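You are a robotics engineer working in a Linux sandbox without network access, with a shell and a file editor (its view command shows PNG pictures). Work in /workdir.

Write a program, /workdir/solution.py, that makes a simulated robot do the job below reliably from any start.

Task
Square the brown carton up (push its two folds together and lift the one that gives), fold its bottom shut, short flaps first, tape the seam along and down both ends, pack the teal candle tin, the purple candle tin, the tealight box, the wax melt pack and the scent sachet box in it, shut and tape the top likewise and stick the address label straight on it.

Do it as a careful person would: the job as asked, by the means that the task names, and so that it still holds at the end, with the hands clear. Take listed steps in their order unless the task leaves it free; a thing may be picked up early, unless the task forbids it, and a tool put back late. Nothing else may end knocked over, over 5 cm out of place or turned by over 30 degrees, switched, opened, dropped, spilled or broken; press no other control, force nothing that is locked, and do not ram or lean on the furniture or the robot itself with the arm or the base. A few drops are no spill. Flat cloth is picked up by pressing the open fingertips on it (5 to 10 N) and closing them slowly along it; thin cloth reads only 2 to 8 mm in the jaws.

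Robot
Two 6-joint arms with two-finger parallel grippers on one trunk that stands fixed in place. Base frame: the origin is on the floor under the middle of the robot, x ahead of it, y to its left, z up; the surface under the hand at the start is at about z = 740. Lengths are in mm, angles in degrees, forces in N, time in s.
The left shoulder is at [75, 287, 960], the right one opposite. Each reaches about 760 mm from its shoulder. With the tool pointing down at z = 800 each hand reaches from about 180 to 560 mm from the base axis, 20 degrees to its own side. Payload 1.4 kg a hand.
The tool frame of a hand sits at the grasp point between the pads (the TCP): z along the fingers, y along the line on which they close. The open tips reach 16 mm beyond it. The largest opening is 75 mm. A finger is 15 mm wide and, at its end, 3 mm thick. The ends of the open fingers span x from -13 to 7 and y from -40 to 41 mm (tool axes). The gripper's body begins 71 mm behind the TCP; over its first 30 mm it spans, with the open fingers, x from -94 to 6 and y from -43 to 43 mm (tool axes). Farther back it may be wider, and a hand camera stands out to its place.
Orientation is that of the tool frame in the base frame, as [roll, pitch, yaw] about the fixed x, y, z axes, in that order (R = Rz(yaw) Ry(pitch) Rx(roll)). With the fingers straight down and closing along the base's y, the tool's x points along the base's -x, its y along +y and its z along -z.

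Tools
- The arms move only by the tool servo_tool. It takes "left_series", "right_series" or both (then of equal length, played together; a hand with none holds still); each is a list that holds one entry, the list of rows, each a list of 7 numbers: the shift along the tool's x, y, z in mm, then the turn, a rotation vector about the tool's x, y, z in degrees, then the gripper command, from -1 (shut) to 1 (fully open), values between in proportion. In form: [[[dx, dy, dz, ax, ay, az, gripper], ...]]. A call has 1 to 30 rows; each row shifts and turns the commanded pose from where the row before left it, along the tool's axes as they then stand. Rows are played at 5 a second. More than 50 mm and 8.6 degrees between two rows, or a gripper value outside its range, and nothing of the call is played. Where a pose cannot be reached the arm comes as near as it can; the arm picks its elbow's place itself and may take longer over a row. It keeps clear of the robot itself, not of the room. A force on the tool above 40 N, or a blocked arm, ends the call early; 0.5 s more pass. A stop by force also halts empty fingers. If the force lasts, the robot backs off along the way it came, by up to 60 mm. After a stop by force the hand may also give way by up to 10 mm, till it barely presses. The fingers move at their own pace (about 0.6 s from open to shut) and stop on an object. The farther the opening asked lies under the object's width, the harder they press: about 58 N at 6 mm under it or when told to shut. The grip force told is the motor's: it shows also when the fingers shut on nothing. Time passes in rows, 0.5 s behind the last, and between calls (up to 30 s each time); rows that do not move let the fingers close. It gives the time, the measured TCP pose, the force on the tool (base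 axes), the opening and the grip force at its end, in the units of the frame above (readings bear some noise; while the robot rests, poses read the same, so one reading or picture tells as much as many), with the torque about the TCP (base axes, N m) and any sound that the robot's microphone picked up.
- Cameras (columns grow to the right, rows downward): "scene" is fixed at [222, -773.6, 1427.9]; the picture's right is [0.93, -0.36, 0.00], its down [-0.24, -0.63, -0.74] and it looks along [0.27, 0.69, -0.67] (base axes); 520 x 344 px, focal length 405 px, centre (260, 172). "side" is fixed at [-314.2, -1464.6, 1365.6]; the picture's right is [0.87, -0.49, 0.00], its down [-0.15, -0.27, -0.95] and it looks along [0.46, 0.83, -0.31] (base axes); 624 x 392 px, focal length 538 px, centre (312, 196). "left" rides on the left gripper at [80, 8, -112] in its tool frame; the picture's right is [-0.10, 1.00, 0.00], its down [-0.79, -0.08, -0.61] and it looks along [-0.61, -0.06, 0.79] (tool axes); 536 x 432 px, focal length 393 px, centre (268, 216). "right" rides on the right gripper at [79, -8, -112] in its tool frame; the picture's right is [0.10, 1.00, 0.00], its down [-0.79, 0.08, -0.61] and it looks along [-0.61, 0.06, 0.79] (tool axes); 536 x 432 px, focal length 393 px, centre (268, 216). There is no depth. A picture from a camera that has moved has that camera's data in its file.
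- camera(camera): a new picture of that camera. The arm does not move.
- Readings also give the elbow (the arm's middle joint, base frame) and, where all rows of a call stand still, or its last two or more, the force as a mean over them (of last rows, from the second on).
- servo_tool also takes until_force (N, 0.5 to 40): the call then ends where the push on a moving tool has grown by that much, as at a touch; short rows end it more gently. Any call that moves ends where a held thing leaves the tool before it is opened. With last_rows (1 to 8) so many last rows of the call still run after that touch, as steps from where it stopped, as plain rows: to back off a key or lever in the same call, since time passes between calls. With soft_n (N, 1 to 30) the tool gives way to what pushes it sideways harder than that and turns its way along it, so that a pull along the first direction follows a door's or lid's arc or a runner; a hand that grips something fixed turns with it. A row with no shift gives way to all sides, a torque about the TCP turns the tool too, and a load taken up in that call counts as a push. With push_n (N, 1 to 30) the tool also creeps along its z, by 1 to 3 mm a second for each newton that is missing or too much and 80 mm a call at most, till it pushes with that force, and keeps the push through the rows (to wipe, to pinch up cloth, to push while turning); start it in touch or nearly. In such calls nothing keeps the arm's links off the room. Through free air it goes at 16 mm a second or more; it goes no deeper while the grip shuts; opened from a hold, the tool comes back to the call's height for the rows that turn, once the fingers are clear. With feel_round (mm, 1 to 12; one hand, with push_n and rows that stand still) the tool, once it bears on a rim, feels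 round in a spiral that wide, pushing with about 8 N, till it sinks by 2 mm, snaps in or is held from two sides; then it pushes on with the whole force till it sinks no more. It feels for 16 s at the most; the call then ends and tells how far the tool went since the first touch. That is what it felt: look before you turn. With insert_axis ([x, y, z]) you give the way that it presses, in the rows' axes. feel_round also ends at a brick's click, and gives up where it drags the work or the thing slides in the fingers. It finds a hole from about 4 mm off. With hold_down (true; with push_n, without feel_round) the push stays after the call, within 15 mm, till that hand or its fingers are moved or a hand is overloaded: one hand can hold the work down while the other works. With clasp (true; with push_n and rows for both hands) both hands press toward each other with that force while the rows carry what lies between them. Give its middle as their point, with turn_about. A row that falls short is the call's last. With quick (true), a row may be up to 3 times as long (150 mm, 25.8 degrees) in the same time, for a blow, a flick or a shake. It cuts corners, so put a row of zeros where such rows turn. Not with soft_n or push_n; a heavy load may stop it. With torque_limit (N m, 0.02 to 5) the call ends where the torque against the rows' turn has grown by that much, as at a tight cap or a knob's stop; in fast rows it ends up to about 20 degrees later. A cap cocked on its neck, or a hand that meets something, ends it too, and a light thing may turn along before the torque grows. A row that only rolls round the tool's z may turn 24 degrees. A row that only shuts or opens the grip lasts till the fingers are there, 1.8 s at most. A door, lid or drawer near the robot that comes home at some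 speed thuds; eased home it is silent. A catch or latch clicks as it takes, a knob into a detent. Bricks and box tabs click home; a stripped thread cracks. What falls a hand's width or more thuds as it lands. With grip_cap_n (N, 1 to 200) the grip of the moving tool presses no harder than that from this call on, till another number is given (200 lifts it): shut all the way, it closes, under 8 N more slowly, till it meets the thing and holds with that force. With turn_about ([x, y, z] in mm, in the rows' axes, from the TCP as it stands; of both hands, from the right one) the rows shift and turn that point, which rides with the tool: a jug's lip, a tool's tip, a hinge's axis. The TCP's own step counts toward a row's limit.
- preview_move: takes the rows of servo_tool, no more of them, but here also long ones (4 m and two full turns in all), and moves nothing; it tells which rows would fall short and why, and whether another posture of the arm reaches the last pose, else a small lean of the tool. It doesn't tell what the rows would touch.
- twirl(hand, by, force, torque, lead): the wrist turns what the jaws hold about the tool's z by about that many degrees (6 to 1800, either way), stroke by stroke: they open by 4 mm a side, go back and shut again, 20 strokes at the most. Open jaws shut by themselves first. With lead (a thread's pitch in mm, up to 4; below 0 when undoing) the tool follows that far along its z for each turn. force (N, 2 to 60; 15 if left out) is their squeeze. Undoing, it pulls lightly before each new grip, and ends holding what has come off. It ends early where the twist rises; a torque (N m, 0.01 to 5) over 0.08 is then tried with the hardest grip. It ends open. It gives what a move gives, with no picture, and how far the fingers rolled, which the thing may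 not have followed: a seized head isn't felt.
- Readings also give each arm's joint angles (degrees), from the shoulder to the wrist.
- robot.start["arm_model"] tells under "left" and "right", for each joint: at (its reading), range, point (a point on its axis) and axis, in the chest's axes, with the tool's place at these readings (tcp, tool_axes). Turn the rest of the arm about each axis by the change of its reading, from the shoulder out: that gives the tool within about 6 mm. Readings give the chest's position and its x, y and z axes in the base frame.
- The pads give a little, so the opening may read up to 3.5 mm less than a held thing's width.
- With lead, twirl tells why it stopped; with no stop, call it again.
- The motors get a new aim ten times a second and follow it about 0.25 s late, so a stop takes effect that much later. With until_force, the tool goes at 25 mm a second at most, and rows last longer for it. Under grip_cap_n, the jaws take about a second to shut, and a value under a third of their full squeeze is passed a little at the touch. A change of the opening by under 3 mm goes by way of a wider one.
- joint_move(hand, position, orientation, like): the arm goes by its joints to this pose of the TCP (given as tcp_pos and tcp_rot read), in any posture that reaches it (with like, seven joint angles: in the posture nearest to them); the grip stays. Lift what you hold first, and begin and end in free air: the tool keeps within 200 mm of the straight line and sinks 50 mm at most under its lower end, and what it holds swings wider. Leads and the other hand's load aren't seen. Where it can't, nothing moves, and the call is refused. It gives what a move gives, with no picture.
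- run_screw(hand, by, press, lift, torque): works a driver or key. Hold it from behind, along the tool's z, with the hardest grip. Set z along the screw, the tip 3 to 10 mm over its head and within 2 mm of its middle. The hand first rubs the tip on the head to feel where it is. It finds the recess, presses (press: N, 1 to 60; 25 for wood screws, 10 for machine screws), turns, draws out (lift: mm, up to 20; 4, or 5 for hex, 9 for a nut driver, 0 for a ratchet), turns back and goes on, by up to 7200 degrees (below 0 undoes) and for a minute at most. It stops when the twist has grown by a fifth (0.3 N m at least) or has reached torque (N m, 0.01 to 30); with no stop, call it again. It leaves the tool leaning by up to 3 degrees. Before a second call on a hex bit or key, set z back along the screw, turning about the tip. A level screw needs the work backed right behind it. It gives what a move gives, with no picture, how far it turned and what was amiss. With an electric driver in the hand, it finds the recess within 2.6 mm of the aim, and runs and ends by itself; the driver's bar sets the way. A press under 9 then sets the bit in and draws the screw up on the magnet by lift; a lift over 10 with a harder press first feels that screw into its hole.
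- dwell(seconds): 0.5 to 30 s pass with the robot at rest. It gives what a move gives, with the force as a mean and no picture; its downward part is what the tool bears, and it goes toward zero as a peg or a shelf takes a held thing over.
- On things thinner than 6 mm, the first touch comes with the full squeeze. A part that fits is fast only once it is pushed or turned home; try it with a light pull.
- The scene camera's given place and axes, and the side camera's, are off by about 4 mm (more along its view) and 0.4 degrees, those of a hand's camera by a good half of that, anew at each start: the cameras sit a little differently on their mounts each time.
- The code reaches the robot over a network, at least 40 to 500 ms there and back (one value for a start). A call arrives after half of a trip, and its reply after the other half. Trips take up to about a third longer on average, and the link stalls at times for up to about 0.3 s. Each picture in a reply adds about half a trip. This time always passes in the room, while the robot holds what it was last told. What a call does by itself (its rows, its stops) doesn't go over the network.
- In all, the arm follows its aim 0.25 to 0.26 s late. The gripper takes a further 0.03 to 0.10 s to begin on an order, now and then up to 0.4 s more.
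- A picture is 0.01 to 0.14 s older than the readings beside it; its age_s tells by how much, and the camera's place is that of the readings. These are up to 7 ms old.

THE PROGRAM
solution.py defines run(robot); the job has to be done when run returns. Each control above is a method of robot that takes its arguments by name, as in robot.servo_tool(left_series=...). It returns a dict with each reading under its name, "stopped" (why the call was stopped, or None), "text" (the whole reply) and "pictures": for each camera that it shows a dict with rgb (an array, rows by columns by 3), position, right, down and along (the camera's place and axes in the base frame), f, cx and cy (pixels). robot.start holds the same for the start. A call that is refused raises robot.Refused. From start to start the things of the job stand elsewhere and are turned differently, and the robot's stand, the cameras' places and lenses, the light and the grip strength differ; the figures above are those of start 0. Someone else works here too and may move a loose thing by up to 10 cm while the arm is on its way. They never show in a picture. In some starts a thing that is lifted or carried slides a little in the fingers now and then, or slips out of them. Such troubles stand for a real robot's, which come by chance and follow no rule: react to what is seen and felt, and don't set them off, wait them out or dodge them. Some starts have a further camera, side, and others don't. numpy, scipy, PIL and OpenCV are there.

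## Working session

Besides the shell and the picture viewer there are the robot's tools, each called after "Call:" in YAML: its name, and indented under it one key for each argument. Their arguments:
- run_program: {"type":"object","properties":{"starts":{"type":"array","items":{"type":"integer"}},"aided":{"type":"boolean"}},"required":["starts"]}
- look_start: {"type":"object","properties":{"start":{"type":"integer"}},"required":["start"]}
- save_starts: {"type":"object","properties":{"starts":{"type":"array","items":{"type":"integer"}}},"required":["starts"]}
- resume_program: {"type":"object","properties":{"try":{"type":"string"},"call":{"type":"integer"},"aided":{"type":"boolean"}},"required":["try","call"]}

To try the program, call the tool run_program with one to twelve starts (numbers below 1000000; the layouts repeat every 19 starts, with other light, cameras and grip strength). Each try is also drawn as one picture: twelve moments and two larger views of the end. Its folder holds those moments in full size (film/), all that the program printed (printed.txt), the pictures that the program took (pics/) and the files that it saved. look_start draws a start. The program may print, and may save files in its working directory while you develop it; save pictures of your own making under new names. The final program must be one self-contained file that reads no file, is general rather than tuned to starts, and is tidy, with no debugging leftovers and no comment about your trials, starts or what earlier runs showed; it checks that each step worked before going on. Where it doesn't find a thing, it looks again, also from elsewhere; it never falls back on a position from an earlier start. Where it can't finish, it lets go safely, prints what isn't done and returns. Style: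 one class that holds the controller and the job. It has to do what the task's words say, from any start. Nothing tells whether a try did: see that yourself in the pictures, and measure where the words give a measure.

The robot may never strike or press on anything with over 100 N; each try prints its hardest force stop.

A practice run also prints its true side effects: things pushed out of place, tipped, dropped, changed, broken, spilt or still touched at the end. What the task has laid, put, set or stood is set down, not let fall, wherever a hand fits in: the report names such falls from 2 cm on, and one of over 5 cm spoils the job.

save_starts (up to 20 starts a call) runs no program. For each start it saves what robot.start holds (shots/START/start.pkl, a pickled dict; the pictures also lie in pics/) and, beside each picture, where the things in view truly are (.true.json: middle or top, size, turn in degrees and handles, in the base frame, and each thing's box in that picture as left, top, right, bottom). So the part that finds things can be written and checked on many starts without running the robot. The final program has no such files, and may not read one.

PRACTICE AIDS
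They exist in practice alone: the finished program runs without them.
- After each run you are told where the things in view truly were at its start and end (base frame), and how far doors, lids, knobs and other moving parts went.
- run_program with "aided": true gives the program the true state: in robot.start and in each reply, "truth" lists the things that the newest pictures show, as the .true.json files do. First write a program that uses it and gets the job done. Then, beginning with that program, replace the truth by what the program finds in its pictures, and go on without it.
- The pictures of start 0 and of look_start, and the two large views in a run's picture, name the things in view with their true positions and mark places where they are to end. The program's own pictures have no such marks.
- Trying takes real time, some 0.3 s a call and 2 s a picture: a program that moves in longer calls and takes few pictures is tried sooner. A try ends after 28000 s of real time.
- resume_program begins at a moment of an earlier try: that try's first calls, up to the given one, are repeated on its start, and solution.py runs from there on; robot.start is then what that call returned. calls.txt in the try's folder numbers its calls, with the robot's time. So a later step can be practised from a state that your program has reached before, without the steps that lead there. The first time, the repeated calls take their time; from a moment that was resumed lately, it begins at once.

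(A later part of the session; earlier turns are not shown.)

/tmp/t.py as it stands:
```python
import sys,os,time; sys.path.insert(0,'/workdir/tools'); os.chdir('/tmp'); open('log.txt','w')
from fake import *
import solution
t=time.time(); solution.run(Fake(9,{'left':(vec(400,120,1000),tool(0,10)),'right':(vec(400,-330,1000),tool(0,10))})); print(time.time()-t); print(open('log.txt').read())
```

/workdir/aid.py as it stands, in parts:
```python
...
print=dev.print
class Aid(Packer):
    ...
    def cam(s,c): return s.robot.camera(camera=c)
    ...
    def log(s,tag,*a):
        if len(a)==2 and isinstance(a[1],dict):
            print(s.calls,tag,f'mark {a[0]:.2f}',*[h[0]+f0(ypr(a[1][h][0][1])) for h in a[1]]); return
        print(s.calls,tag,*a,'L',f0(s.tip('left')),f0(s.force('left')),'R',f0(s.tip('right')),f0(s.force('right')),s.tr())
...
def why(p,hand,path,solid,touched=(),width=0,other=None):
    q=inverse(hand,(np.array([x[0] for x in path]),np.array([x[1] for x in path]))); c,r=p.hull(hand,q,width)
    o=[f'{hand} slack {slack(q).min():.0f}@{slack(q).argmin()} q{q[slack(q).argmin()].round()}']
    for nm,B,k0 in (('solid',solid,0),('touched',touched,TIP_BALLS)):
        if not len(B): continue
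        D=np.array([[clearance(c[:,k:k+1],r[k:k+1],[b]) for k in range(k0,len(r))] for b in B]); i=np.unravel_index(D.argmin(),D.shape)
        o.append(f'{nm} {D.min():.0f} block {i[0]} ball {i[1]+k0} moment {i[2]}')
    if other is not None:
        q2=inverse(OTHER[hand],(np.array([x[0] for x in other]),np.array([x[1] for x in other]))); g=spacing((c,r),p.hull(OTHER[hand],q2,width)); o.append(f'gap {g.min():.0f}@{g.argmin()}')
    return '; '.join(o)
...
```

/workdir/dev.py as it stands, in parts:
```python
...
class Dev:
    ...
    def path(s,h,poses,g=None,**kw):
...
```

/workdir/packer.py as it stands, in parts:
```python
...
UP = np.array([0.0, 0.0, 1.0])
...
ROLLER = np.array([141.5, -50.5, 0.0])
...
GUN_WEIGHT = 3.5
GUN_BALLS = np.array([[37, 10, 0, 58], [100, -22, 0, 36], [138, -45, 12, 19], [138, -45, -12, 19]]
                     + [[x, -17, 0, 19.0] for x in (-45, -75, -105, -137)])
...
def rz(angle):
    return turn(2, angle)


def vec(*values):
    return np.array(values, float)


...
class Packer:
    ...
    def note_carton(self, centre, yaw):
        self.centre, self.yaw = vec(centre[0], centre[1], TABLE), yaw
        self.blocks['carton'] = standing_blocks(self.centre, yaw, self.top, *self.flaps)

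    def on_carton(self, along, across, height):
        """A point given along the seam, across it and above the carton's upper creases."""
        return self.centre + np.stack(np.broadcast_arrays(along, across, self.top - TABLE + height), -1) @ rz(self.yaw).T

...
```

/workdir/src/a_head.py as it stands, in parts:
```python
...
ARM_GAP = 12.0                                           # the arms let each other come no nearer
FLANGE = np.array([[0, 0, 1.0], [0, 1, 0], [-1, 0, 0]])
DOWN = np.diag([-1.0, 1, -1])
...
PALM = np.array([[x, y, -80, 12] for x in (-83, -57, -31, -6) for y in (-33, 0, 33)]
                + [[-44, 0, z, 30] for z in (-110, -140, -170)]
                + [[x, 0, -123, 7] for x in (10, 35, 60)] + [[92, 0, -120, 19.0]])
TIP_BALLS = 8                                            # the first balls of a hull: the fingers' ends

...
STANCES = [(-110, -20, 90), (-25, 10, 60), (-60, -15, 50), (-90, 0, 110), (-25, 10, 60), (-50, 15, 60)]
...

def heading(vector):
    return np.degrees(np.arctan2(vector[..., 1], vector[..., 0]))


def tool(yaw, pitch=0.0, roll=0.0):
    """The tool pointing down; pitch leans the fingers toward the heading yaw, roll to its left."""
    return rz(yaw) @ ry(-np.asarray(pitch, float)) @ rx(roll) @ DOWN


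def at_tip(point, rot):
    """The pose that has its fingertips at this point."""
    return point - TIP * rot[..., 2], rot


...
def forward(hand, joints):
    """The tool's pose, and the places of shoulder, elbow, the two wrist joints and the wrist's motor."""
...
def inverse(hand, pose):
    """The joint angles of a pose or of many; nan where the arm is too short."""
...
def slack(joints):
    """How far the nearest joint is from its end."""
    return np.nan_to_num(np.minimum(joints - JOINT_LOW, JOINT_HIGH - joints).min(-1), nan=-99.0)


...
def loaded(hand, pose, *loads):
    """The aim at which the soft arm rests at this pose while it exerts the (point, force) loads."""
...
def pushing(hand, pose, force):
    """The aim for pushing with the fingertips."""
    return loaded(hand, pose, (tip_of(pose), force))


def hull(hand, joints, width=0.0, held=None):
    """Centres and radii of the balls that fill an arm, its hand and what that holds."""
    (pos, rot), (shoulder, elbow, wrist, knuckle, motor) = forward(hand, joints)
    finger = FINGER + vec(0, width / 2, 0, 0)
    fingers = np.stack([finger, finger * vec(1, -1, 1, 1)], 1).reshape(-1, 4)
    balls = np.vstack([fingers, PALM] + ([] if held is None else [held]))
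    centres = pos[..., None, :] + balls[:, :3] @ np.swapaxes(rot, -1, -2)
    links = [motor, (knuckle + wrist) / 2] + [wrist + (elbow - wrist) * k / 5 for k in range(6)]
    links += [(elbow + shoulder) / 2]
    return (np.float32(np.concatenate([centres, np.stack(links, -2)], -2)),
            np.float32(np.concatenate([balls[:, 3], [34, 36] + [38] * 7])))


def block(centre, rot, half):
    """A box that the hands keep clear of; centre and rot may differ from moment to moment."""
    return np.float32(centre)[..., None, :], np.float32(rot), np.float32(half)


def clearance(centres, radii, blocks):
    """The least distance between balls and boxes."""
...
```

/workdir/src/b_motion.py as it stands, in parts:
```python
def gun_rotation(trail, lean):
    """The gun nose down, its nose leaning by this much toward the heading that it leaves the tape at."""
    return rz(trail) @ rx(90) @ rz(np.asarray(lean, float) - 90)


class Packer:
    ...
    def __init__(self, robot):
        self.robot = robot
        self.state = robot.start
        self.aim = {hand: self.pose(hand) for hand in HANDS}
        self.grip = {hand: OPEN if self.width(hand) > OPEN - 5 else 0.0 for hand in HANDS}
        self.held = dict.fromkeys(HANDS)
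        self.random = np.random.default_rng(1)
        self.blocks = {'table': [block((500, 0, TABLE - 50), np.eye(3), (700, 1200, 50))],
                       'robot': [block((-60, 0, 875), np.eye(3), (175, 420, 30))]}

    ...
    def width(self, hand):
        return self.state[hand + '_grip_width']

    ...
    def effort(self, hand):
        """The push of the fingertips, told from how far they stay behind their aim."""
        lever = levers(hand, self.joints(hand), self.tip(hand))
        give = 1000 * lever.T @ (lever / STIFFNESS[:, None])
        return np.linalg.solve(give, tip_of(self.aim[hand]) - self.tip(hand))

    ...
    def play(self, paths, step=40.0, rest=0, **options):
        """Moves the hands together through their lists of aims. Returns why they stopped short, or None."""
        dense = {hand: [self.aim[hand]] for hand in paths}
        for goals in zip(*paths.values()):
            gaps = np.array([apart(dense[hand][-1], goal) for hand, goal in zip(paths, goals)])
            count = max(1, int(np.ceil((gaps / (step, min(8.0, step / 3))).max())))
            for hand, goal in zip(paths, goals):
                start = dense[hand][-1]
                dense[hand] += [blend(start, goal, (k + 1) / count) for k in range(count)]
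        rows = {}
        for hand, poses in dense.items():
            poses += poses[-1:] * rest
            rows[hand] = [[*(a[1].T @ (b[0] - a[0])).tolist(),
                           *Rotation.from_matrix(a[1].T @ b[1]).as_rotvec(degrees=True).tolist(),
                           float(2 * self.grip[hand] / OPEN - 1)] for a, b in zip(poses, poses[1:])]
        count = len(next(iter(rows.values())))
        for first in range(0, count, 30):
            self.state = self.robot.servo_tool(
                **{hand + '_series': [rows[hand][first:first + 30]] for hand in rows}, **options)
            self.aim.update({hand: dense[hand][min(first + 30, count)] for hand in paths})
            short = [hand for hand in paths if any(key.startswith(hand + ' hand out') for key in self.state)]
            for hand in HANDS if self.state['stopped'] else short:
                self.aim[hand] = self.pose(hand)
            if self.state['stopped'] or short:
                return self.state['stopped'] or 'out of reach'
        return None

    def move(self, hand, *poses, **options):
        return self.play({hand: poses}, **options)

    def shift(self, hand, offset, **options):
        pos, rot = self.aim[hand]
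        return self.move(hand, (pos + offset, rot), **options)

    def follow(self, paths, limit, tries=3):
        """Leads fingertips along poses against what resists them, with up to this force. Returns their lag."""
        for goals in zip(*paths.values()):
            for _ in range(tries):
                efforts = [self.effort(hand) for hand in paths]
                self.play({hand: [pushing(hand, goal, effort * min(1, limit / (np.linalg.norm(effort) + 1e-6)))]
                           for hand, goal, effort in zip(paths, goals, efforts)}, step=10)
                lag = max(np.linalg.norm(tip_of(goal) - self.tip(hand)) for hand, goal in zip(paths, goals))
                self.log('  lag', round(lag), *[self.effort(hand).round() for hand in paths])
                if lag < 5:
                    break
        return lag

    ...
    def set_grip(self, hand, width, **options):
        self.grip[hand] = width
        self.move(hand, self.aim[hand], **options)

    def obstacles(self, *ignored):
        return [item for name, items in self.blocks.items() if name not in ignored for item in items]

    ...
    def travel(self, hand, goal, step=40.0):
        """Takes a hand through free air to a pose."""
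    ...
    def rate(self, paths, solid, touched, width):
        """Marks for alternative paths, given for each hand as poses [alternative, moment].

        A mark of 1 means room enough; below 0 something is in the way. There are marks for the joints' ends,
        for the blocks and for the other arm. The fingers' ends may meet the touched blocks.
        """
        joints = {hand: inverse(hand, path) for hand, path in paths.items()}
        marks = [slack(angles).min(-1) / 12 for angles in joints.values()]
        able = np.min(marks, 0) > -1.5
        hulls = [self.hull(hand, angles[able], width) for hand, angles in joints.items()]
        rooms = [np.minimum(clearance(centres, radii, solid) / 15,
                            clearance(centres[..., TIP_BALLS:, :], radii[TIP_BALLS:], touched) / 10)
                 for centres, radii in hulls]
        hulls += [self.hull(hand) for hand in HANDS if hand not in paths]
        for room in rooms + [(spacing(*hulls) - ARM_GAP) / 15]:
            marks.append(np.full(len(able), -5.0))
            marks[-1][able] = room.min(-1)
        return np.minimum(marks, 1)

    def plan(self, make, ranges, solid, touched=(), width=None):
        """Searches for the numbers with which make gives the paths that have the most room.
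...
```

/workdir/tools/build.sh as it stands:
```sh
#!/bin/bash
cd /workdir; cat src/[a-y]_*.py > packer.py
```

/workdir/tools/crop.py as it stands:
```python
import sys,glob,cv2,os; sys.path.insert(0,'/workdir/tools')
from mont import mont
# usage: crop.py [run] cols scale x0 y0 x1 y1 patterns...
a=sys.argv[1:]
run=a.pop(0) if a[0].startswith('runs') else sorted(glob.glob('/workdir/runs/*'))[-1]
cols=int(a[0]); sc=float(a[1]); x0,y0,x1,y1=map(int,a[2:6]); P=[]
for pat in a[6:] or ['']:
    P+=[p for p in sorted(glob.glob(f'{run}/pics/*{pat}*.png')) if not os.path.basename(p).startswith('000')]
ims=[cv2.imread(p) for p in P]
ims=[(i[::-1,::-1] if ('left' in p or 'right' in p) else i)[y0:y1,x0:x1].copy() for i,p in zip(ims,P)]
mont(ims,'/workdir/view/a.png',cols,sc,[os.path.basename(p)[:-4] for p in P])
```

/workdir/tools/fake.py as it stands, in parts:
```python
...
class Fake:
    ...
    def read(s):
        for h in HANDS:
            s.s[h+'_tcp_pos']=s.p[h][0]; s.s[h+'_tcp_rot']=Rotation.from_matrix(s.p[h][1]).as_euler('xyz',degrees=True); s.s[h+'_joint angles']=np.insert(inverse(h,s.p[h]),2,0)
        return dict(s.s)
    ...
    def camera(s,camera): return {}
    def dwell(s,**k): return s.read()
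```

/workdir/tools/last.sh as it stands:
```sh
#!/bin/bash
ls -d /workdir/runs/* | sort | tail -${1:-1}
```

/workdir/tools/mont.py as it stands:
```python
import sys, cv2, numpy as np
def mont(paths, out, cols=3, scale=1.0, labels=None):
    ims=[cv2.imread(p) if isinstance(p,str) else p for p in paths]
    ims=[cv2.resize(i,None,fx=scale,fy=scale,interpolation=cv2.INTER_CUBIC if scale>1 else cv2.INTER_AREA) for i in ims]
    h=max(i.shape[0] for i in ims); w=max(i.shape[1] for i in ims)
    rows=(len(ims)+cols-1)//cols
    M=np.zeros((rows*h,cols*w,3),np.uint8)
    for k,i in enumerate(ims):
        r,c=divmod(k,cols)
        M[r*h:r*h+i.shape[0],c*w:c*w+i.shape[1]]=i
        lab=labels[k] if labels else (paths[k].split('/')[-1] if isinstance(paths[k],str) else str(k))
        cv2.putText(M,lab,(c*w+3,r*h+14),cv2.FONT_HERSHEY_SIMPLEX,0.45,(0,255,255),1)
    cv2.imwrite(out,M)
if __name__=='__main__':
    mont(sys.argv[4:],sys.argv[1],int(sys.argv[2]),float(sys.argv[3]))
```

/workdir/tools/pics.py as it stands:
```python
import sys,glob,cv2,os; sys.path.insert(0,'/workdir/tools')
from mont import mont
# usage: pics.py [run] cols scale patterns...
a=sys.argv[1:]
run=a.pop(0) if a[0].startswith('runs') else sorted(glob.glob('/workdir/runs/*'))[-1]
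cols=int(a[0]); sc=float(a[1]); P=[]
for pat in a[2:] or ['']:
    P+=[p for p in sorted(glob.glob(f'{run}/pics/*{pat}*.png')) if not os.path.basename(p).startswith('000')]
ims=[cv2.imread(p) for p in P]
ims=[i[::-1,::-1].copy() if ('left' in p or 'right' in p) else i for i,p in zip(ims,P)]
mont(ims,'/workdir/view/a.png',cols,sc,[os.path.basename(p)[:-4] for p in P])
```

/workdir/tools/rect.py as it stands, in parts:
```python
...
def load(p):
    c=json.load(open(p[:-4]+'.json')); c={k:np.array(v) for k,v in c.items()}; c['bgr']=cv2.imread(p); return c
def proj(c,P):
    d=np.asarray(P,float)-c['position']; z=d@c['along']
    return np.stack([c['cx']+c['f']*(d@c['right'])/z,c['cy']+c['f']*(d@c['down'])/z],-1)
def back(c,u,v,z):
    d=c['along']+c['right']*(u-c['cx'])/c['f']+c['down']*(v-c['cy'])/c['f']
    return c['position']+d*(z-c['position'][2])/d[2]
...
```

View /workdir/runs/028_start9/pics/159_right.png

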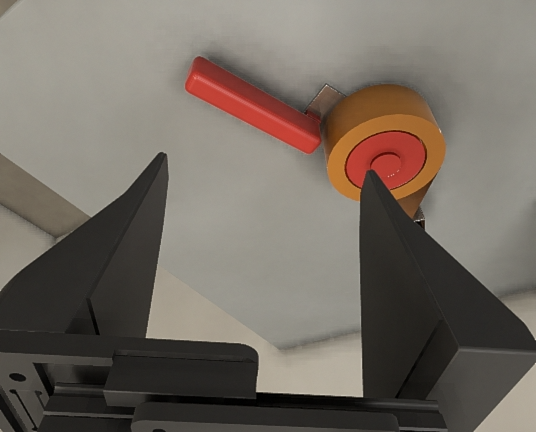

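```bash
cd /workdir; cat > solution.py <<'E'
import sys; sys.path.insert(0,'/workdir')
from aid import *
@main
def run(robot):
    p=Aid(robot); p.top=917; p.flaps=(90,52); p.note_carton(vec(315,-94,740),-48)
    p.blocks['poster']=[block((680,-350,900),np.eye(3),(60,200,160))]
    r=p.cam('right'); print([t['name'] for t in r['truth']]); g=dict(centre=(484,-563,769),yaw=27)
    R=tool(p.yaw,30); p.grip['left']=75
    H=lambda z,F=0:pushing('left',at_tip(p.on_carton(-55,0,z),R),-UP*F)
    p.travel('left',H(70)); p.cam('left'); p.move('left',H(20),step=10); p.log('down'); p.set_grip('left',50); p.move('left',H(3,6),H(3,16),step=5); p.log('down'); p.cam('left'); p.cam('side')
    p.flaps=(90,90); p.note_carton(p.centre,p.yaw)
    G=rz(g['yaw']); P=lambda *v:vec(*g['centre'])+G@vec(*v); R=G@tool(180,-15)
    p.grip['right']=52; p.travel('right',(P(-42,-17,80),R)); p.move('right',(P(-42,-17,0),R),step=20); p.set_grip('right',0); p.move('right',(P(-42,-17,100),R),step=15); p.log('gun',p.width('right'))
    T=tool(180,-15); p.held['right']=np.c_[(GUN_BALLS[:,:3]-(-42,-17,0))@T,GUN_BALLS[:,3]]
    def gun(u,z,lean,F=(0,0,0),v=0):
        G=gun_rotation(p.yaw,lean); c=p.on_carton(u,v,z)
        return loaded('right',(c+G@(vec(-42,-17,0)-ROLLER),G@T),(c+G@(vec(15,-5,0)-ROLLER),UP*GUN_WEIGHT),(c,rz(p.yaw)@vec(*F)))
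    p.travel('right',gun(150,-50,0)); p.cam('side'); p.cam('left'); p.log('before')
    def show(t): p.cam('side'); p.cam('left'); p.log(t,p.effort('right').round())
    p.move('right',gun(120,-55,0),gun(120,-55,0,(-5,0,0)),step=8); show('wall')
    p.move('right',gun(120,-20,0,(-5,0,1)),gun(120,0,0,(-5,0,1)),step=8); show('up')
    p.move('right',gun(117,10,3,(-4,0,-2)),gun(107,14,6,(-2,0,-5)),gun(50,14,10,(-2,0,-5)),step=8); show('top')
    print(p.state['text'])
E
```

```text
(no output)
```

Call:
resume_program:
  try: "028_start9"
  call: 125
  aided: true

```text
start 9: the program ran to its end; ended at 225 s after 25 calls; force stops 0; side effects: pk carton back bottom is still touched; pk carton front bottom is still touched; pk gun is still touched; picture: runs/029_start9/film.png
truly, at the start (base frame, mm): brown carton middle [330.0, -148.0, 742.0], turned -85.0 degrees; candle tin middle [482.0, 55.0, 759.0], turned 5.0 degrees; brown carton inside top [286.0, -152.0, 818.0], turned -85.0 degrees; candle tin middle [619.0, -39.0, 759.0], turned 9.0 degrees; tealight box middle [387.0, 107.0, 758.0], turned 85.0 degrees; wax melt pack middle [412.0, 224.0, 752.0], turned 83.0 degrees; scent sachet box middle [397.0, 337.0, 751.0], turned -169.0 degrees; address label middle [586.0, 162.0, 815.0], turned -98.0 degrees; brown carton left bottom flap middle [243.0, -126.0, 748.0], turned to 0.0 degrees (shut 90.0, open 0.0); brown carton left wall middle [327.0, -118.0, 748.0], turned to 2.0 degrees (shut 90.0, open 0.0); brown carton front bottom flap middle [242.0, -156.0, 742.0], turned to 0.0 degrees (shut 90.0, open 0.0); brown carton left top flap middle [412.0, -110.0, 748.0], turned to 0.0 degrees (shut 90.0, open 0.0); brown carton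 front top flap middle [419.0, -139.0, 742.0], turned to 0.0 degrees (shut 90.0, open 0.0); label feeder middle [619.0, 157.0, 777.0], turned -98.0 degrees; brown carton back bottom flap middle [256.0, -306.0, 751.0], turned to 0.0 degrees (shut 90.0, open 0.0); brown carton back wall middle [344.0, -297.0, 751.0], turned to 178.0 degrees (shut 90.0, open 0.0)
truly, at the end (base frame, mm): brown carton middle [256.0, -150.0, 866.0], turned -48.0 degrees; brown carton inside top [313.0, -98.0, 911.0], turned -48.0 degrees; candle tin middle [619.0, -39.0, 759.0], turned 9.0 degrees; wax melt pack middle [414.0, 252.0, 752.0], turned 82.0 degrees; scent sachet box middle [397.0, 337.0, 751.0], turned -169.0 degrees; address label middle [586.0, 162.0, 815.0], turned -98.0 degrees; brown carton left bottom flap middle [267.0, -51.0, 908.0], turned to 97.0 degrees (shut 90.0, open 0.0); red tape gun middle [355.0, -147.0, 1076.0], turned -56.0 degrees; brown carton left wall middle [243.0, -21.0, 866.0], turned to 87.4 degrees (shut 90.0, open 0.0); brown carton back bottom flap middle [346.0, -77.0, 917.0], turned to 90.4 degrees (shut 90.0, open 0.0); brown carton front bottom flap middle [284.0, -124.0, 917.0], turned to 90.5 degrees (shut 90.0, open 0.0); brown carton back wall middle [374.0, -51.0, 866.0], turned to 92.6 degrees (shut 90.0, open 0.0); brown carton right bottom flap middle [362.0, -150.0, 912.0], turned to 91.7 degrees (shut 90.0, open 0.0); brown carton right wall middle [387.0, -179.0, 866.0], turned to 87.4 degrees (shut 90.0, open 0.0); brown carton front top flap middle [257.0, -149.0, 778.0], turned to 1.7 degrees (shut 90.0, open 0.0); brown carton right top flap middle [387.0, -180.0, 781.0], turned to -0.0 degrees (shut 90.0, open 0.0)
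truly, parts that move: brown carton left bottom flap turns from 90 (shut) to 0 (open) degrees: 0 at the start, 0 to 159.5 on the way, 97 at the end; brown carton left wall turns from 90 (shut) to 0 (open) degrees: 2 at the start, 2 to 87.4 on the way, 87.4 at the end; brown carton front bottom flap turns from 90 (shut) to 0 (open) degrees: 0 at the start, -0.1 to 90.5 on the way, 90.5 at the end; brown carton left top flap turns from 90 (shut) to 0 (open) degrees: 0 at the start, 0 to 0 on the way, -0 at the end; brown carton front top flap turns from 90 (shut) to 0 (open) degrees: 0 at the start, 0 to 3.8 on the way, 1.7 at the end; brown carton back bottom flap turns from 90 (shut) to 0 (open) degrees: 0 at the start, -0.1 to 90.4 on the way, 90.4 at the end; brown carton back wall turns from 90 (shut) to 0 (open) degrees: 178 at the start, 92.6 to 178 on the way, 92.6 at the end; brown carton right wall turns from 90 (shut) to 0 (open) degrees: 87.3 at the start, 87.2 to 87.4 on the way, 87.4 at the end
```

```bash
cd /workdir; cat $(tools/last.sh)/log.txt | cut -c1-400; python tools/pics.py 5 0.62 side left;  tail -1 $(tools/last.sh)/calls.txt
```

```text
['brown carton', 'candle tin', 'brown carton inside', 'candle tin', 'tealight box', 'wax melt pack', 'scent sachet box', 'address label', 'brown carton back bottom flap', 'brown carton left bottom flap', 'brown carton front bottom flap', 'brown carton back wall', 'brown carton right bottom flap', 'brown carton left wall', 'brown carton right wall', 'brown carton left top flap']
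4 down L (280 -52 940) (-0 1 6) R (335 -561 964) (-1 2 -1) C(257 -147 866)y-48t90 fbf=75 ftf=2 kbf=63 kw=93 lbf=97 rbf=92 rtf=-0 rw=87
6 down L (279 -51 920) (-1 3 21) R (335 -561 964) (-2 1 -1) C(256 -150 866)y-48t90 fbf=90 ftf=2 kbf=90 kw=93 lbf=97 rbf=92 rtf=-0 rw=87
12 gun 21.8 L (279 -51 921) (-2 2 22) R (450 -599 844) (-0 -0 -6) C(256 -150 866)y-48t90 G(478 -565 855)t3 fbf=90 kbf=90 kw=93 lbf=97 lw=87 rbf=92 rw=87
16 before L (279 -51 921) (-2 2 22) R (447 -221 1043) (2 0 -3) C(256 -150 866)y-48t90 G(441 -246 1002)t88 fbf=90 kbf=90 kw=93 lbf=97 lw=87 rbf=92 rw=87
19 wall [-8.  4.  3.] L (279 -51 920) (-2 3 24) R (430 -202 1041) (6 -4 -3) C(256 -150 866)y-48t90 G(427 -230 1001)t89 fbf=90 kbf=90 kw=93 lbf=97 lw=87 rbf=92 rw=87
  sound 20 rip
22 up [-11.   2.   5.] L (277 -49 919) (-3 2 23) R (430 -200 1095) (3 -3 -5) C(255 -147 867)y-48t89 G(426 -228 1055)t89 fbf=90 kbf=90 kw=93 lbf=97 lw=87 rbf=92 rw=87
  sound 23 rip, rip, rip
25 top [ 4.  4. -4.] L (279 -51 921) (-2 4 22) R (356 -118 1113) (1 -1 2) C(256 -150 866)y-48t90 G(355 -147 1076)t89 fbf=90 kbf=90 kw=93 lbf=97 lw=87 rbf=92 rw=87
time_s: 224.4
left_tcp_pos: [273.7, -45.4, 934.4]
left_tcp_rot: [179.9, 30.0, 131.9]
left_wrist_force: [-1.8, 3.6, 22.1]
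left_torque: [-0.13, 0.13, -0.01]
left_grip_width: 49.5
left_grasp_force: 0.2
left_joint angles: [59.6, 12.9, 0.0, 102.9, 34.7, 95.8, 10.0]
left_elbow: [99.2, 230.9, 1217.1]
right_tcp_pos: [344.3, -128.1, 1117.7]
right_tcp_rot: [-156.5, 73.2, -114.1]
right_wrist_force: [0.9, -1.1, 1.9]
right_torque: [0.08, 0.01, 0.04]
right_grip_width: 21.8
right_grasp_force: 60.3
right_joint angles: [24.5, -35.3, 0.0, 127.9, 13.4, 73.6, -11.5]
right_elbow: [-62.4, -356.3, 1177.6]
right joints allow a turn about the tool's z of: [130.0, -100.0]
chest position: [-0.3, 0.1, 960.0]
chest axes: [[1.0, 0.0, 0.0003], [0.0, 1.0, -0.0001], [-0.0003, 0.0001, 1.0]]
heard: rip, rip, rip
150 224.7 s camera
```

View /workdir/view/a.png

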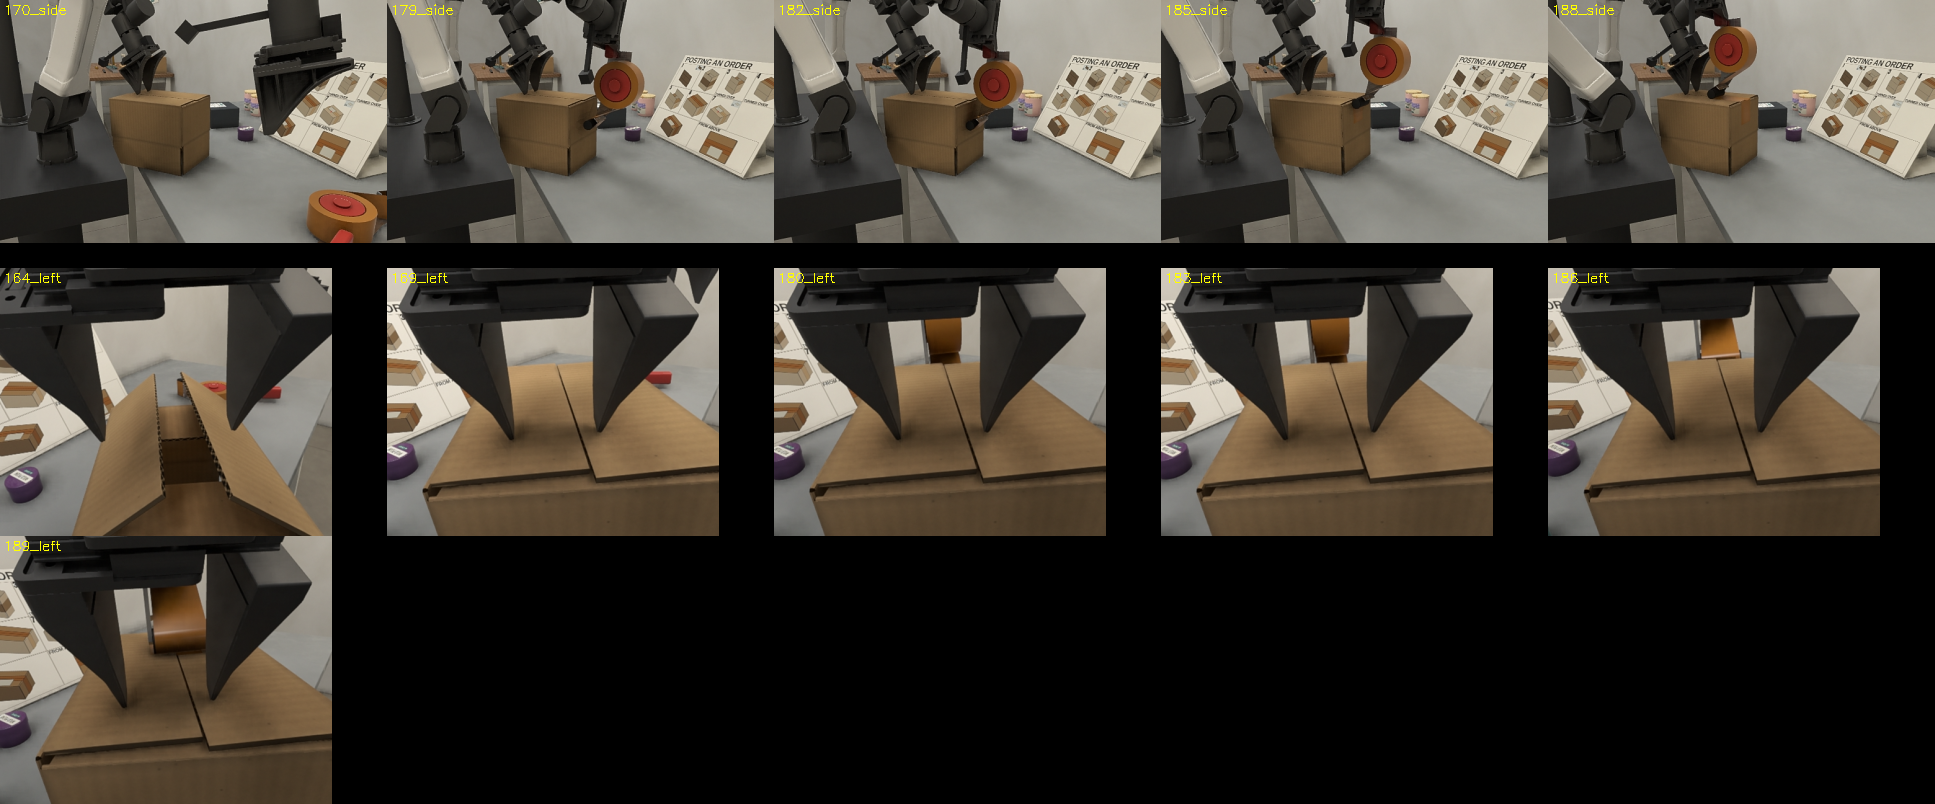

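```bash
cd /workdir; python - <<'E'
s=open('src/a_head.py').read()
s=s.replace("balls = np.vstack([fingers, PALM] + ([] if held is None else [held]))","balls = np.vstack(([] if held is None else [held]) + [fingers, PALM])")
s=s.replace("TIP_BALLS = 8                                            # the first balls of a hull: the fingers' ends","BEHIND = 42                                              # the last balls of a hull, behind the fingers' ends")
open('src/a_head.py','w').write(s)
s=open('src/b_motion.py').read()
s=s.replace("centres[..., TIP_BALLS:, :], radii[TIP_BALLS:]","centres[..., -BEHIND:, :], radii[-BEHIND:]")
s=s.replace("""        for goals in zip(*paths.values()):
            for _ in range(tries):
                efforts = [self.effort(hand) for hand in paths]
                self.play({hand: [pushing(hand, goal, effort * min(1, limit / (np.linalg.norm(effort) + 1e-6)))]
                           for hand, goal, effort in zip(paths, goals, efforts)}, step=10)
""","""        sag = {hand: self.effort(hand) for hand in paths}
        for goals in zip(*paths.values()):
            for _ in range(tries):
                self.play({hand: [pushing(hand, goal, sag[hand] + capped(self.effort(hand) - sag[hand], limit))]
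                           for hand, goal in zip(paths, goals)}, step=10)
""").replace("                self.log('  lag', round(lag), *[self.effort(hand).round() for hand in paths])\n","")
open('src/b_motion.py','w').write(s)
s=open('src/a_head.py').read()
s=s.replace("def heading(",'''def capped(vector, length):
    return vector * length / max(length, np.linalg.norm(vector))


def heading(''')
open('src/a_head.py','w').write(s)
s=open('aid.py').read(); s=s.replace("touched,TIP_BALLS)","touched,len(r)-BEHIND)"); open('aid.py','w').write(s)
E
tools/build.sh; python -c "
from packer import *
print(len(hull('left',np.array([0,0,90,0,90,0.]))[1]))"
cat > solution.py <<'E'
import sys; sys.path.insert(0,'/workdir')
from aid import *
@main
def run(robot):
    r=robot.dwell(seconds=0.5); robot.start.update(r)
    p=Aid(robot); p.top=917; p.flaps=(90,90); p.note_carton(vec(315,-94,740),-48); p.grip={'left':50.,'right':0.}
    T=tool(180,-15); p.held['right']=np.c_[(GUN_BALLS[:,:3]-(-42,-17,0))@T,GUN_BALLS[:,3]]
    def gun(u,z,lean,F=(0,0,0),v=0):
        G=gun_rotation(p.yaw,lean); c=p.on_carton(u,v,z)
        return loaded('right',(c+G@(vec(-42,-17,0)-ROLLER),G@T),(c+G@(vec(15,-5,0)-ROLLER),UP*GUN_WEIGHT),(c,rz(p.yaw)@vec(*F)))
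    p.aim={'left':pushing('left',at_tip(p.on_carton(-55,0,3),tool(p.yaw,30)),-UP*16),'right':gun(50,14,10,(-2,0,-5))}
    U=vec(50,0,-60,-107,-119,-119,-119,-119); Z=vec(14,14,14,14,0,-30,-58,-58); L=vec(10,15,25,40,50,55,55,10)
    def make(u,*st):
        G=gun_rotation(p.yaw,L); c=p.on_carton(U,0,Z)
        pos,rot=at_tip(p.on_carton(u+0*U,58,3),tool(*st))
        return {'left':(pos,rot),'right':((c+G@(vec(-42,-17,0)-ROLLER))[None]+0*pos,(G@T)[None]+0*rot)}
    paths,mark,x=p.plan(make,[(-70,0,70)]+STANCES[:3],p.obstacles('carton'),p.blocks['carton'],0)
    def show(t): p.cam('side'); p.cam('left'); p.log(t,p.effort('right').round())
    p.shift('left',UP*45-rz(p.yaw)[:,0]*25,step=10); show('lifted')
    h=paths['left'][0]; p.grip['left']=0; p.travel('left',(h[0]+UP*30,h[1])); p.move('left',h,pushing('left',h,-UP*14),step=8); show('held')
    p.move('right',gun(0,14,15,(-2,0,-5)),gun(-60,14,25,(-2,0,-5)),gun(-107,14,40,(-2,0,-5)),step=8); show('top')
    p.move('right',gun(-117,10,45,(1,0,-4)),gun(-120,0,50,(4,0,-2)),gun(-120,-58,55,(4,0,-2)),step=8); show('down')
    for l in (45,35,25,15,5): p.move('right',gun(-120,-58,l,(4,0,-2)),step=8); p.log('lean',l)
    show('cut'); p.cam('scene')
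    p.move('right',gun(-150,-58,15),step=8); show('away'); p.cam('scene')
E
sed -i "s/^    def dwell(s,\*\*k)/    def dwell(s,**k)/" tools/fake.py; python /tmp/t.py | head -5
```

```text
50
fake: out of range left [28. 27. 56. 88. 95. 27.]
fake: out of range left [28. 28. 53. 91. 95. 27.]
fake: out of range left [29. 26. 48. 98. 95. 29.]
fake: out of range left [25. 29. 43. 99. 88. 28.]
fake: out of range left [20. 31. 43. 95. 80. 27.]
```

Call:
resume_program:
  try: "029_start9"
  call: 150
  aided: true

```text
start 9: the program ran to its end; ended at 259 s after 27 calls; force stops 0; side effects: pk carton back bottom is still touched; pk gun is still touched; picture: runs/030_start9/film.png
truly, at the start (base frame, mm): brown carton middle [330.0, -148.0, 742.0], turned -85.0 degrees; candle tin middle [482.0, 55.0, 759.0], turned 5.0 degrees; brown carton inside top [286.0, -152.0, 818.0], turned -85.0 degrees; candle tin middle [619.0, -39.0, 759.0], turned 9.0 degrees; tealight box middle [387.0, 107.0, 758.0], turned 85.0 degrees; wax melt pack middle [412.0, 224.0, 752.0], turned 83.0 degrees; scent sachet box middle [397.0, 337.0, 751.0], turned -169.0 degrees; address label middle [586.0, 162.0, 815.0], turned -98.0 degrees; brown carton left bottom flap middle [243.0, -126.0, 748.0], turned to 0.0 degrees (shut 90.0, open 0.0); brown carton left wall middle [327.0, -118.0, 748.0], turned to 2.0 degrees (shut 90.0, open 0.0); brown carton front bottom flap middle [242.0, -156.0, 742.0], turned to 0.0 degrees (shut 90.0, open 0.0); brown carton left top flap middle [412.0, -110.0, 748.0], turned to 0.0 degrees (shut 90.0, open 0.0); brown carton front top flap middle [419.0, -139.0, 742.0], turned to 0.0 degrees (shut 90.0, open 0.0); label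 feeder middle [619.0, 157.0, 777.0], turned -98.0 degrees; brown carton back bottom flap middle [256.0, -306.0, 751.0], turned to 0.0 degrees (shut 90.0, open 0.0); brown carton back wall middle [344.0, -297.0, 751.0], turned to 178.0 degrees (shut 90.0, open 0.0)
truly, at the end (base frame, mm): brown carton middle [253.0, -147.0, 866.0], turned -49.0 degrees; candle tin middle [482.0, 55.0, 759.0], turned 5.0 degrees; brown carton inside top [311.0, -96.0, 911.0], turned -49.0 degrees; candle tin middle [619.0, -39.0, 759.0], turned 9.0 degrees; tealight box middle [384.0, 167.0, 758.0], turned 86.0 degrees; wax melt pack middle [414.0, 252.0, 752.0], turned 82.0 degrees; scent sachet box middle [397.0, 337.0, 751.0], turned -169.0 degrees; address label middle [586.0, 162.0, 815.0], turned -98.0 degrees; brown carton back bottom flap middle [344.0, -76.0, 917.0], turned to 90.3 degrees (shut 90.0, open 0.0); red tape gun middle [212.0, -2.0, 1018.0], turned -90.0 degrees; brown carton back wall middle [373.0, -51.0, 866.0], turned to 92.6 degrees (shut 90.0, open 0.0); brown carton right bottom flap middle [359.0, -150.0, 913.0], turned to 90.7 degrees (shut 90.0, open 0.0); brown carton front bottom flap middle [282.0, -122.0, 917.0], turned to 90.4 degrees (shut 90.0, open 0.0); brown carton back top flap middle [373.0, -51.0, 778.0], turned to 1.1 degrees (shut 90.0, open 0.0); brown carton right wall middle [383.0, -179.0, 866.0], turned to 87.4 degrees (shut 90.0, open 0.0); brown carton right top flap middle [383.0, -179.0, 782.0], turned to -0.0 degrees (shut 90.0, open 0.0)
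truly, parts that move: brown carton left bottom flap turns from 90 (shut) to 0 (open) degrees: 0 at the start, 0 to 97.1 on the way, 97 at the end; brown carton left wall turns from 90 (shut) to 0 (open) degrees: 2 at the start, 2 to 87.4 on the way, 87.4 at the end; brown carton front bottom flap turns from 90 (shut) to 0 (open) degrees: 0 at the start, 0 to 90.5 on the way, 90.4 at the end; brown carton left top flap turns from 90 (shut) to 0 (open) degrees: 0 at the start, 0 to 0 on the way, -0 at the end; brown carton front top flap turns from 90 (shut) to 0 (open) degrees: 0 at the start, 0 to 1.9 on the way, 1.7 at the end; brown carton back bottom flap turns from 90 (shut) to 0 (open) degrees: 0 at the start, 0 to 90.4 on the way, 90.3 at the end; brown carton back wall turns from 90 (shut) to 0 (open) degrees: 178 at the start, 92.6 to 178 on the way, 92.6 at the end; brown carton right bottom flap turns from 90 (shut) to 0 (open) degrees: 92.4 at the start, 90.7 to 92.4 on the way, 90.7 at the end
```

```bash
cd /workdir; cat $(tools/last.sh)/log.txt | cut -c1-300; python tools/pics.py 5 0.62 side left scene;  tail -1 $(tools/last.sh)/calls.txt
```

```text
0 plan run 1.00 [ -7. -29.  11. -41.] 0.2s
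3 lifted [ 4.  4. -4.] L (249 -11 945) (-0 -1 -1) R (355 -118 1113) (2 -0 2) C(250 -143 866)y-51t90 G(354 -146 1076)t89 fbf=90 kbf=90 kw=93 lbf=97 ltf=-0 lw=87 rbf=92
7 held [ 4.  4. -4.] L (353 -48 919) (2 0 16) R (355 -118 1113) (0 -1 2) C(249 -143 866)y-51t90 G(354 -146 1076)t89 fbf=90 kbf=90 ktf=2 kw=93 lbf=97 rbf=92 rw=87
  sound 8 rip, rip, rip, rip
11 top [ 5.  2. -0.] L (353 -48 919) (1 -0 15) R (185 75 1086) (1 -2 -5) C(249 -143 866)y-51t90 G(193 37 1059)t90 fbf=90 kbf=90 ktf=2 kw=93 lbf=97 rbf=91 rw=87
  !! 12 right row 6 (row 6: the arm would meet the robot's body; short by 3.0 mm and 2.0 degrees)
14 down [-0.  0.  0.] L (353 -48 919) (1 -0 17) R (176 81 1073) (1 -2 -4) C(249 -143 866)y-51t90 G(186 40 1053)t89 fbf=90 kbf=90 ktf=2 kw=93 lbf=97 rbf=91 rw=87
  sound 15 rip
15 lean 45 L (353 -48 919) (2 1 14) R (183 91 1052) (-8 10 24) C(250 -143 866)y-51t90 G(188 48 1045)t90 fbf=90 kbf=90 ktf=3 kw=93 lbf=97 rbf=91 rw=87
16 lean 35 L (353 -48 919) (0 1 16) R (201 68 1073) (-8 9 23) C(250 -143 866)y-50t90 G(203 29 1057)t90 fbf=90 kbf=90 ktf=3 kw=93 lbf=97 rbf=91 rw=87
17 lean 25 L (354 -47 919) (1 2 15) R (225 41 1087) (-6 4 20) C(251 -142 866)y-50t90 G(224 5 1066)t90 fbf=90 kbf=90 ktf=4 kw=93 lbf=97 rbf=91 rw=87
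  sound 18 rip
18 lean 15 L (355 -46 919) (3 3 16) R (251 14 1097) (-5 1 16) C(252 -142 866)y-50t90 G(245 -18 1068)t89 fbf=90 kbf=90 ktf=4 kw=93 lbf=97 rbf=91 rw=87
19 lean 5 L (355 -46 919) (1 3 17) R (274 -11 1097) (-3 0 9) C(252 -141 866)y-51t90 G(264 -38 1065)t88 fbf=90 kbf=90 ktf=4 kw=93 lbf=97 rbf=91 rw=87
21 cut [ -2.  -2. -14.] L (355 -46 919) (1 3 17) R (274 -11 1097) (-3 0 9) C(252 -141 866)y-51t90 G(264 -38 1065)t88 fbf=90 kbf=90 ktf=4 kw=93 lbf=97 rbf=91 rw=87
25 away [13. 11. -6.] L (354 -48 919) (-0 0 16) R (219 35 1050) (1 -3 -5) C(253 -147 866)y-49t90 G(212 -2 1018)t78 fbf=90 kbf=90 ktf=1 kw=93 rbf=91 rtf=-0 rw=87
177 258.5 s camera
```

View /workdir/view/a.png

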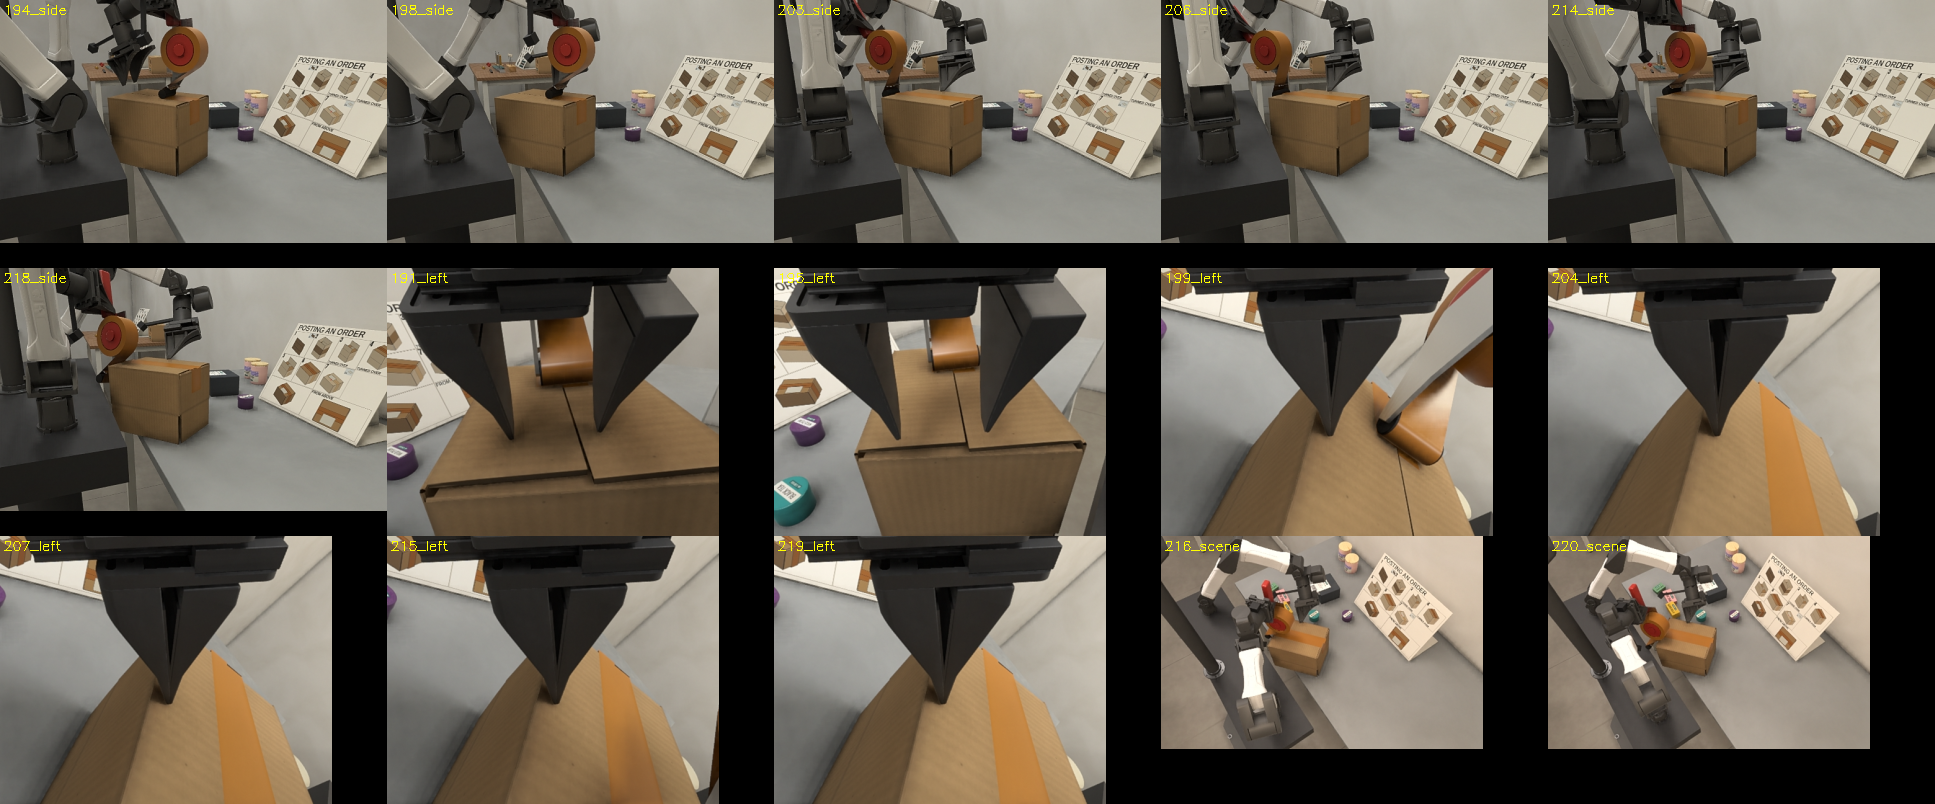

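```bash
cd /workdir; python - <<'E'
import sys; sys.path.insert(0,'tools')
from rect import *; from packer import *
np.set_printoptions(precision=0,suppress=True)
c=load('runs/020_start9/pics/094_side.png')
for z in (890,900,910): print(z,back(c,27,197,z),back(c,205,290,z),back(c,140,152,z),back(c,93,255,z))
c=load('runs/030_start9/pics/220_scene.png')
for z in (890,900,910): print(z,back(c,86,213,z))
for P in ([0,0,900],[-50,0,900],[-100,0,900],[-100,0,1200]): print(proj(c,P))
R=gun_rotation(-48,45)@tool(180,-15); q=inverse('right',(vec(176,81,1073)-16*R[:,2],R)); print(q,forward('right',q)[1])
E
python tools/crop.py 1 2.5 0 60 260 344 220_scene
```

```text
890 [ -28. -115.  890.] [ 152. -496.  890.] [140. 180. 890.] [  62. -378.  890.]
900 [ -21. -156.  900.] [ 148. -517.  900.] [137. 124. 900.] [  64. -405.  900.]
910 [ -15. -196.  910.] [ 145. -538.  910.] [135.  68. 910.] [  65. -432.  910.]
890 [-47. -10. 890.]
900 [-46. -16. 900.]
910 [-45. -22. 910.]
[100. 199.]
[ 82. 209.]
[ 63. 219.]
[  6. 153.]
[ 99.  -2. 119.  -0. 155. -22.] (array([  57., -280.,  960.]), array([  59., -291., 1224.]), array([  21.,  -48., 1169.]), array([  11.,   18., 1136.]), array([   7.,   44., 1190.]))
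```

View /workdir/view/a.png

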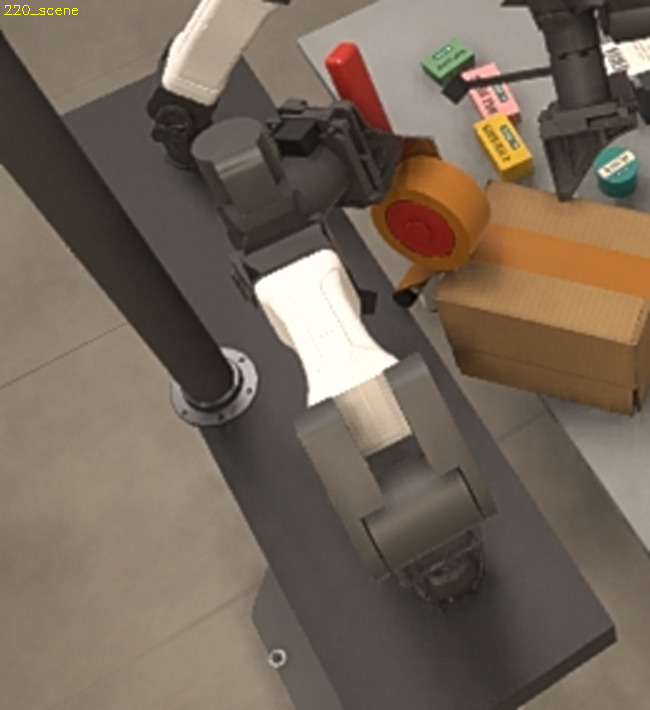

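```bash
cd /workdir; python - <<'E'
s=open('src/b_motion.py').read()
s=s.replace("""'robot': [block((-60, 0, 875), np.eye(3), (175, 420, 30))]}""","""'robot': [block(centre, np.eye(3), half) for centre, half in BODY]}""")
open('src/b_motion.py','w').write(s)
s=open('src/a_head.py').read()
s=s.replace("FLANGE =","BODY = [((35, 0, 835), (125, 435, 25)), ((-50, 0, 1300), (30, 30, 450)),     # boxes: centre and half size\n        ((60, 300, 900), (45, 45, 50)), ((60, -300, 900), (45, 45, 50))]\nFLANGE =",1)
open('src/a_head.py','w').write(s)
E
tools/build.sh; python - <<'E'
from packer import *
np.set_printoptions(precision=0,suppress=True,linewidth=150)
B=[block(c,np.eye(3),h) for c,h in BODY]; T=tool(180,-15); held=np.c_[(GUN_BALLS[:,:3]-(-42,-17,0))@T,GUN_BALLS[:,3]]
for u,z in ((-107,14),(-120,0),(-120,-58)):
    L=np.arange(0,61,10.); G=gun_rotation(-50,L); c=vec(308,-91,917)+rz(-50)@vec(u,0,z); q=inverse('right',(c+G@(vec(-42,-17,0)-ROLLER),G@T))
    print(u,z,clearance(*hull('right',q,22,held),B),slack(q))
E
```

```text
-107 14 [ 81.  86.  75.  43.  14.  -6. -23.] [32. 35. 38. 32. 25. 19. 15.]
-120 0 [ 70.  70.  65.  34.   7. -12. -26.] [29. 33. 37. 31. 24. 19. 14.]
-120 -58 [ 46.  46.  45.  34.   7. -12. -26.] [16. 20. 24. 29. 24. 19. 14.]
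```

```bash
cd /workdir; python - <<'E'
s=open('solution.py').read()
s=s[:s.index("    p.move('right',gun(0,14,15")]+'''    p.move('right',gun(0,14,15,(-2,0,-5)),gun(-60,14,25,(-2,0,-5)),gun(-107,14,33,(-2,0,-4)),step=8); p.log('top')
    p.move('right',gun(-119,12,33,(-1,0,-3)),gun(-124,0,33,(1,0,-2)),gun(-120,-20,33,(3,0,-2)),step=8); p.log('corner')
    for z in (-40,-60): p.move('right',gun(-120,z,33,(4,0,-2)),step=8); p.log('down',z,p.effort('right').round())
    p.cam('side')
    for l in (25,18,12,6,0): p.move('right',gun(-120,-60,l,(4,0,-2)),step=8); p.log('lean',l)
    p.cam('side')
    p.move('right',gun(-150,-60,10),step=8); p.log('away'); p.cam('side'); p.cam('scene')
    p.move('right',gun(-150,30,10),step=8); p.log('away'); p.cam('side'); p.cam('scene')
'''
s=s.replace("; show('lifted')","").replace("; show('held')","").replace("p.shift('left',UP*45-rz(p.yaw)[:,0]*25,step=10)","p.move('left',at_tip(p.on_carton(-55,0,3),tool(p.yaw,30)),at_tip(p.on_carton(-60,0,25),tool(p.yaw,30)),at_tip(p.on_carton(-85,0,45),tool(p.yaw,30)),step=10)")
open('solution.py','w').write(s)
E
```

```text
(no output)
```

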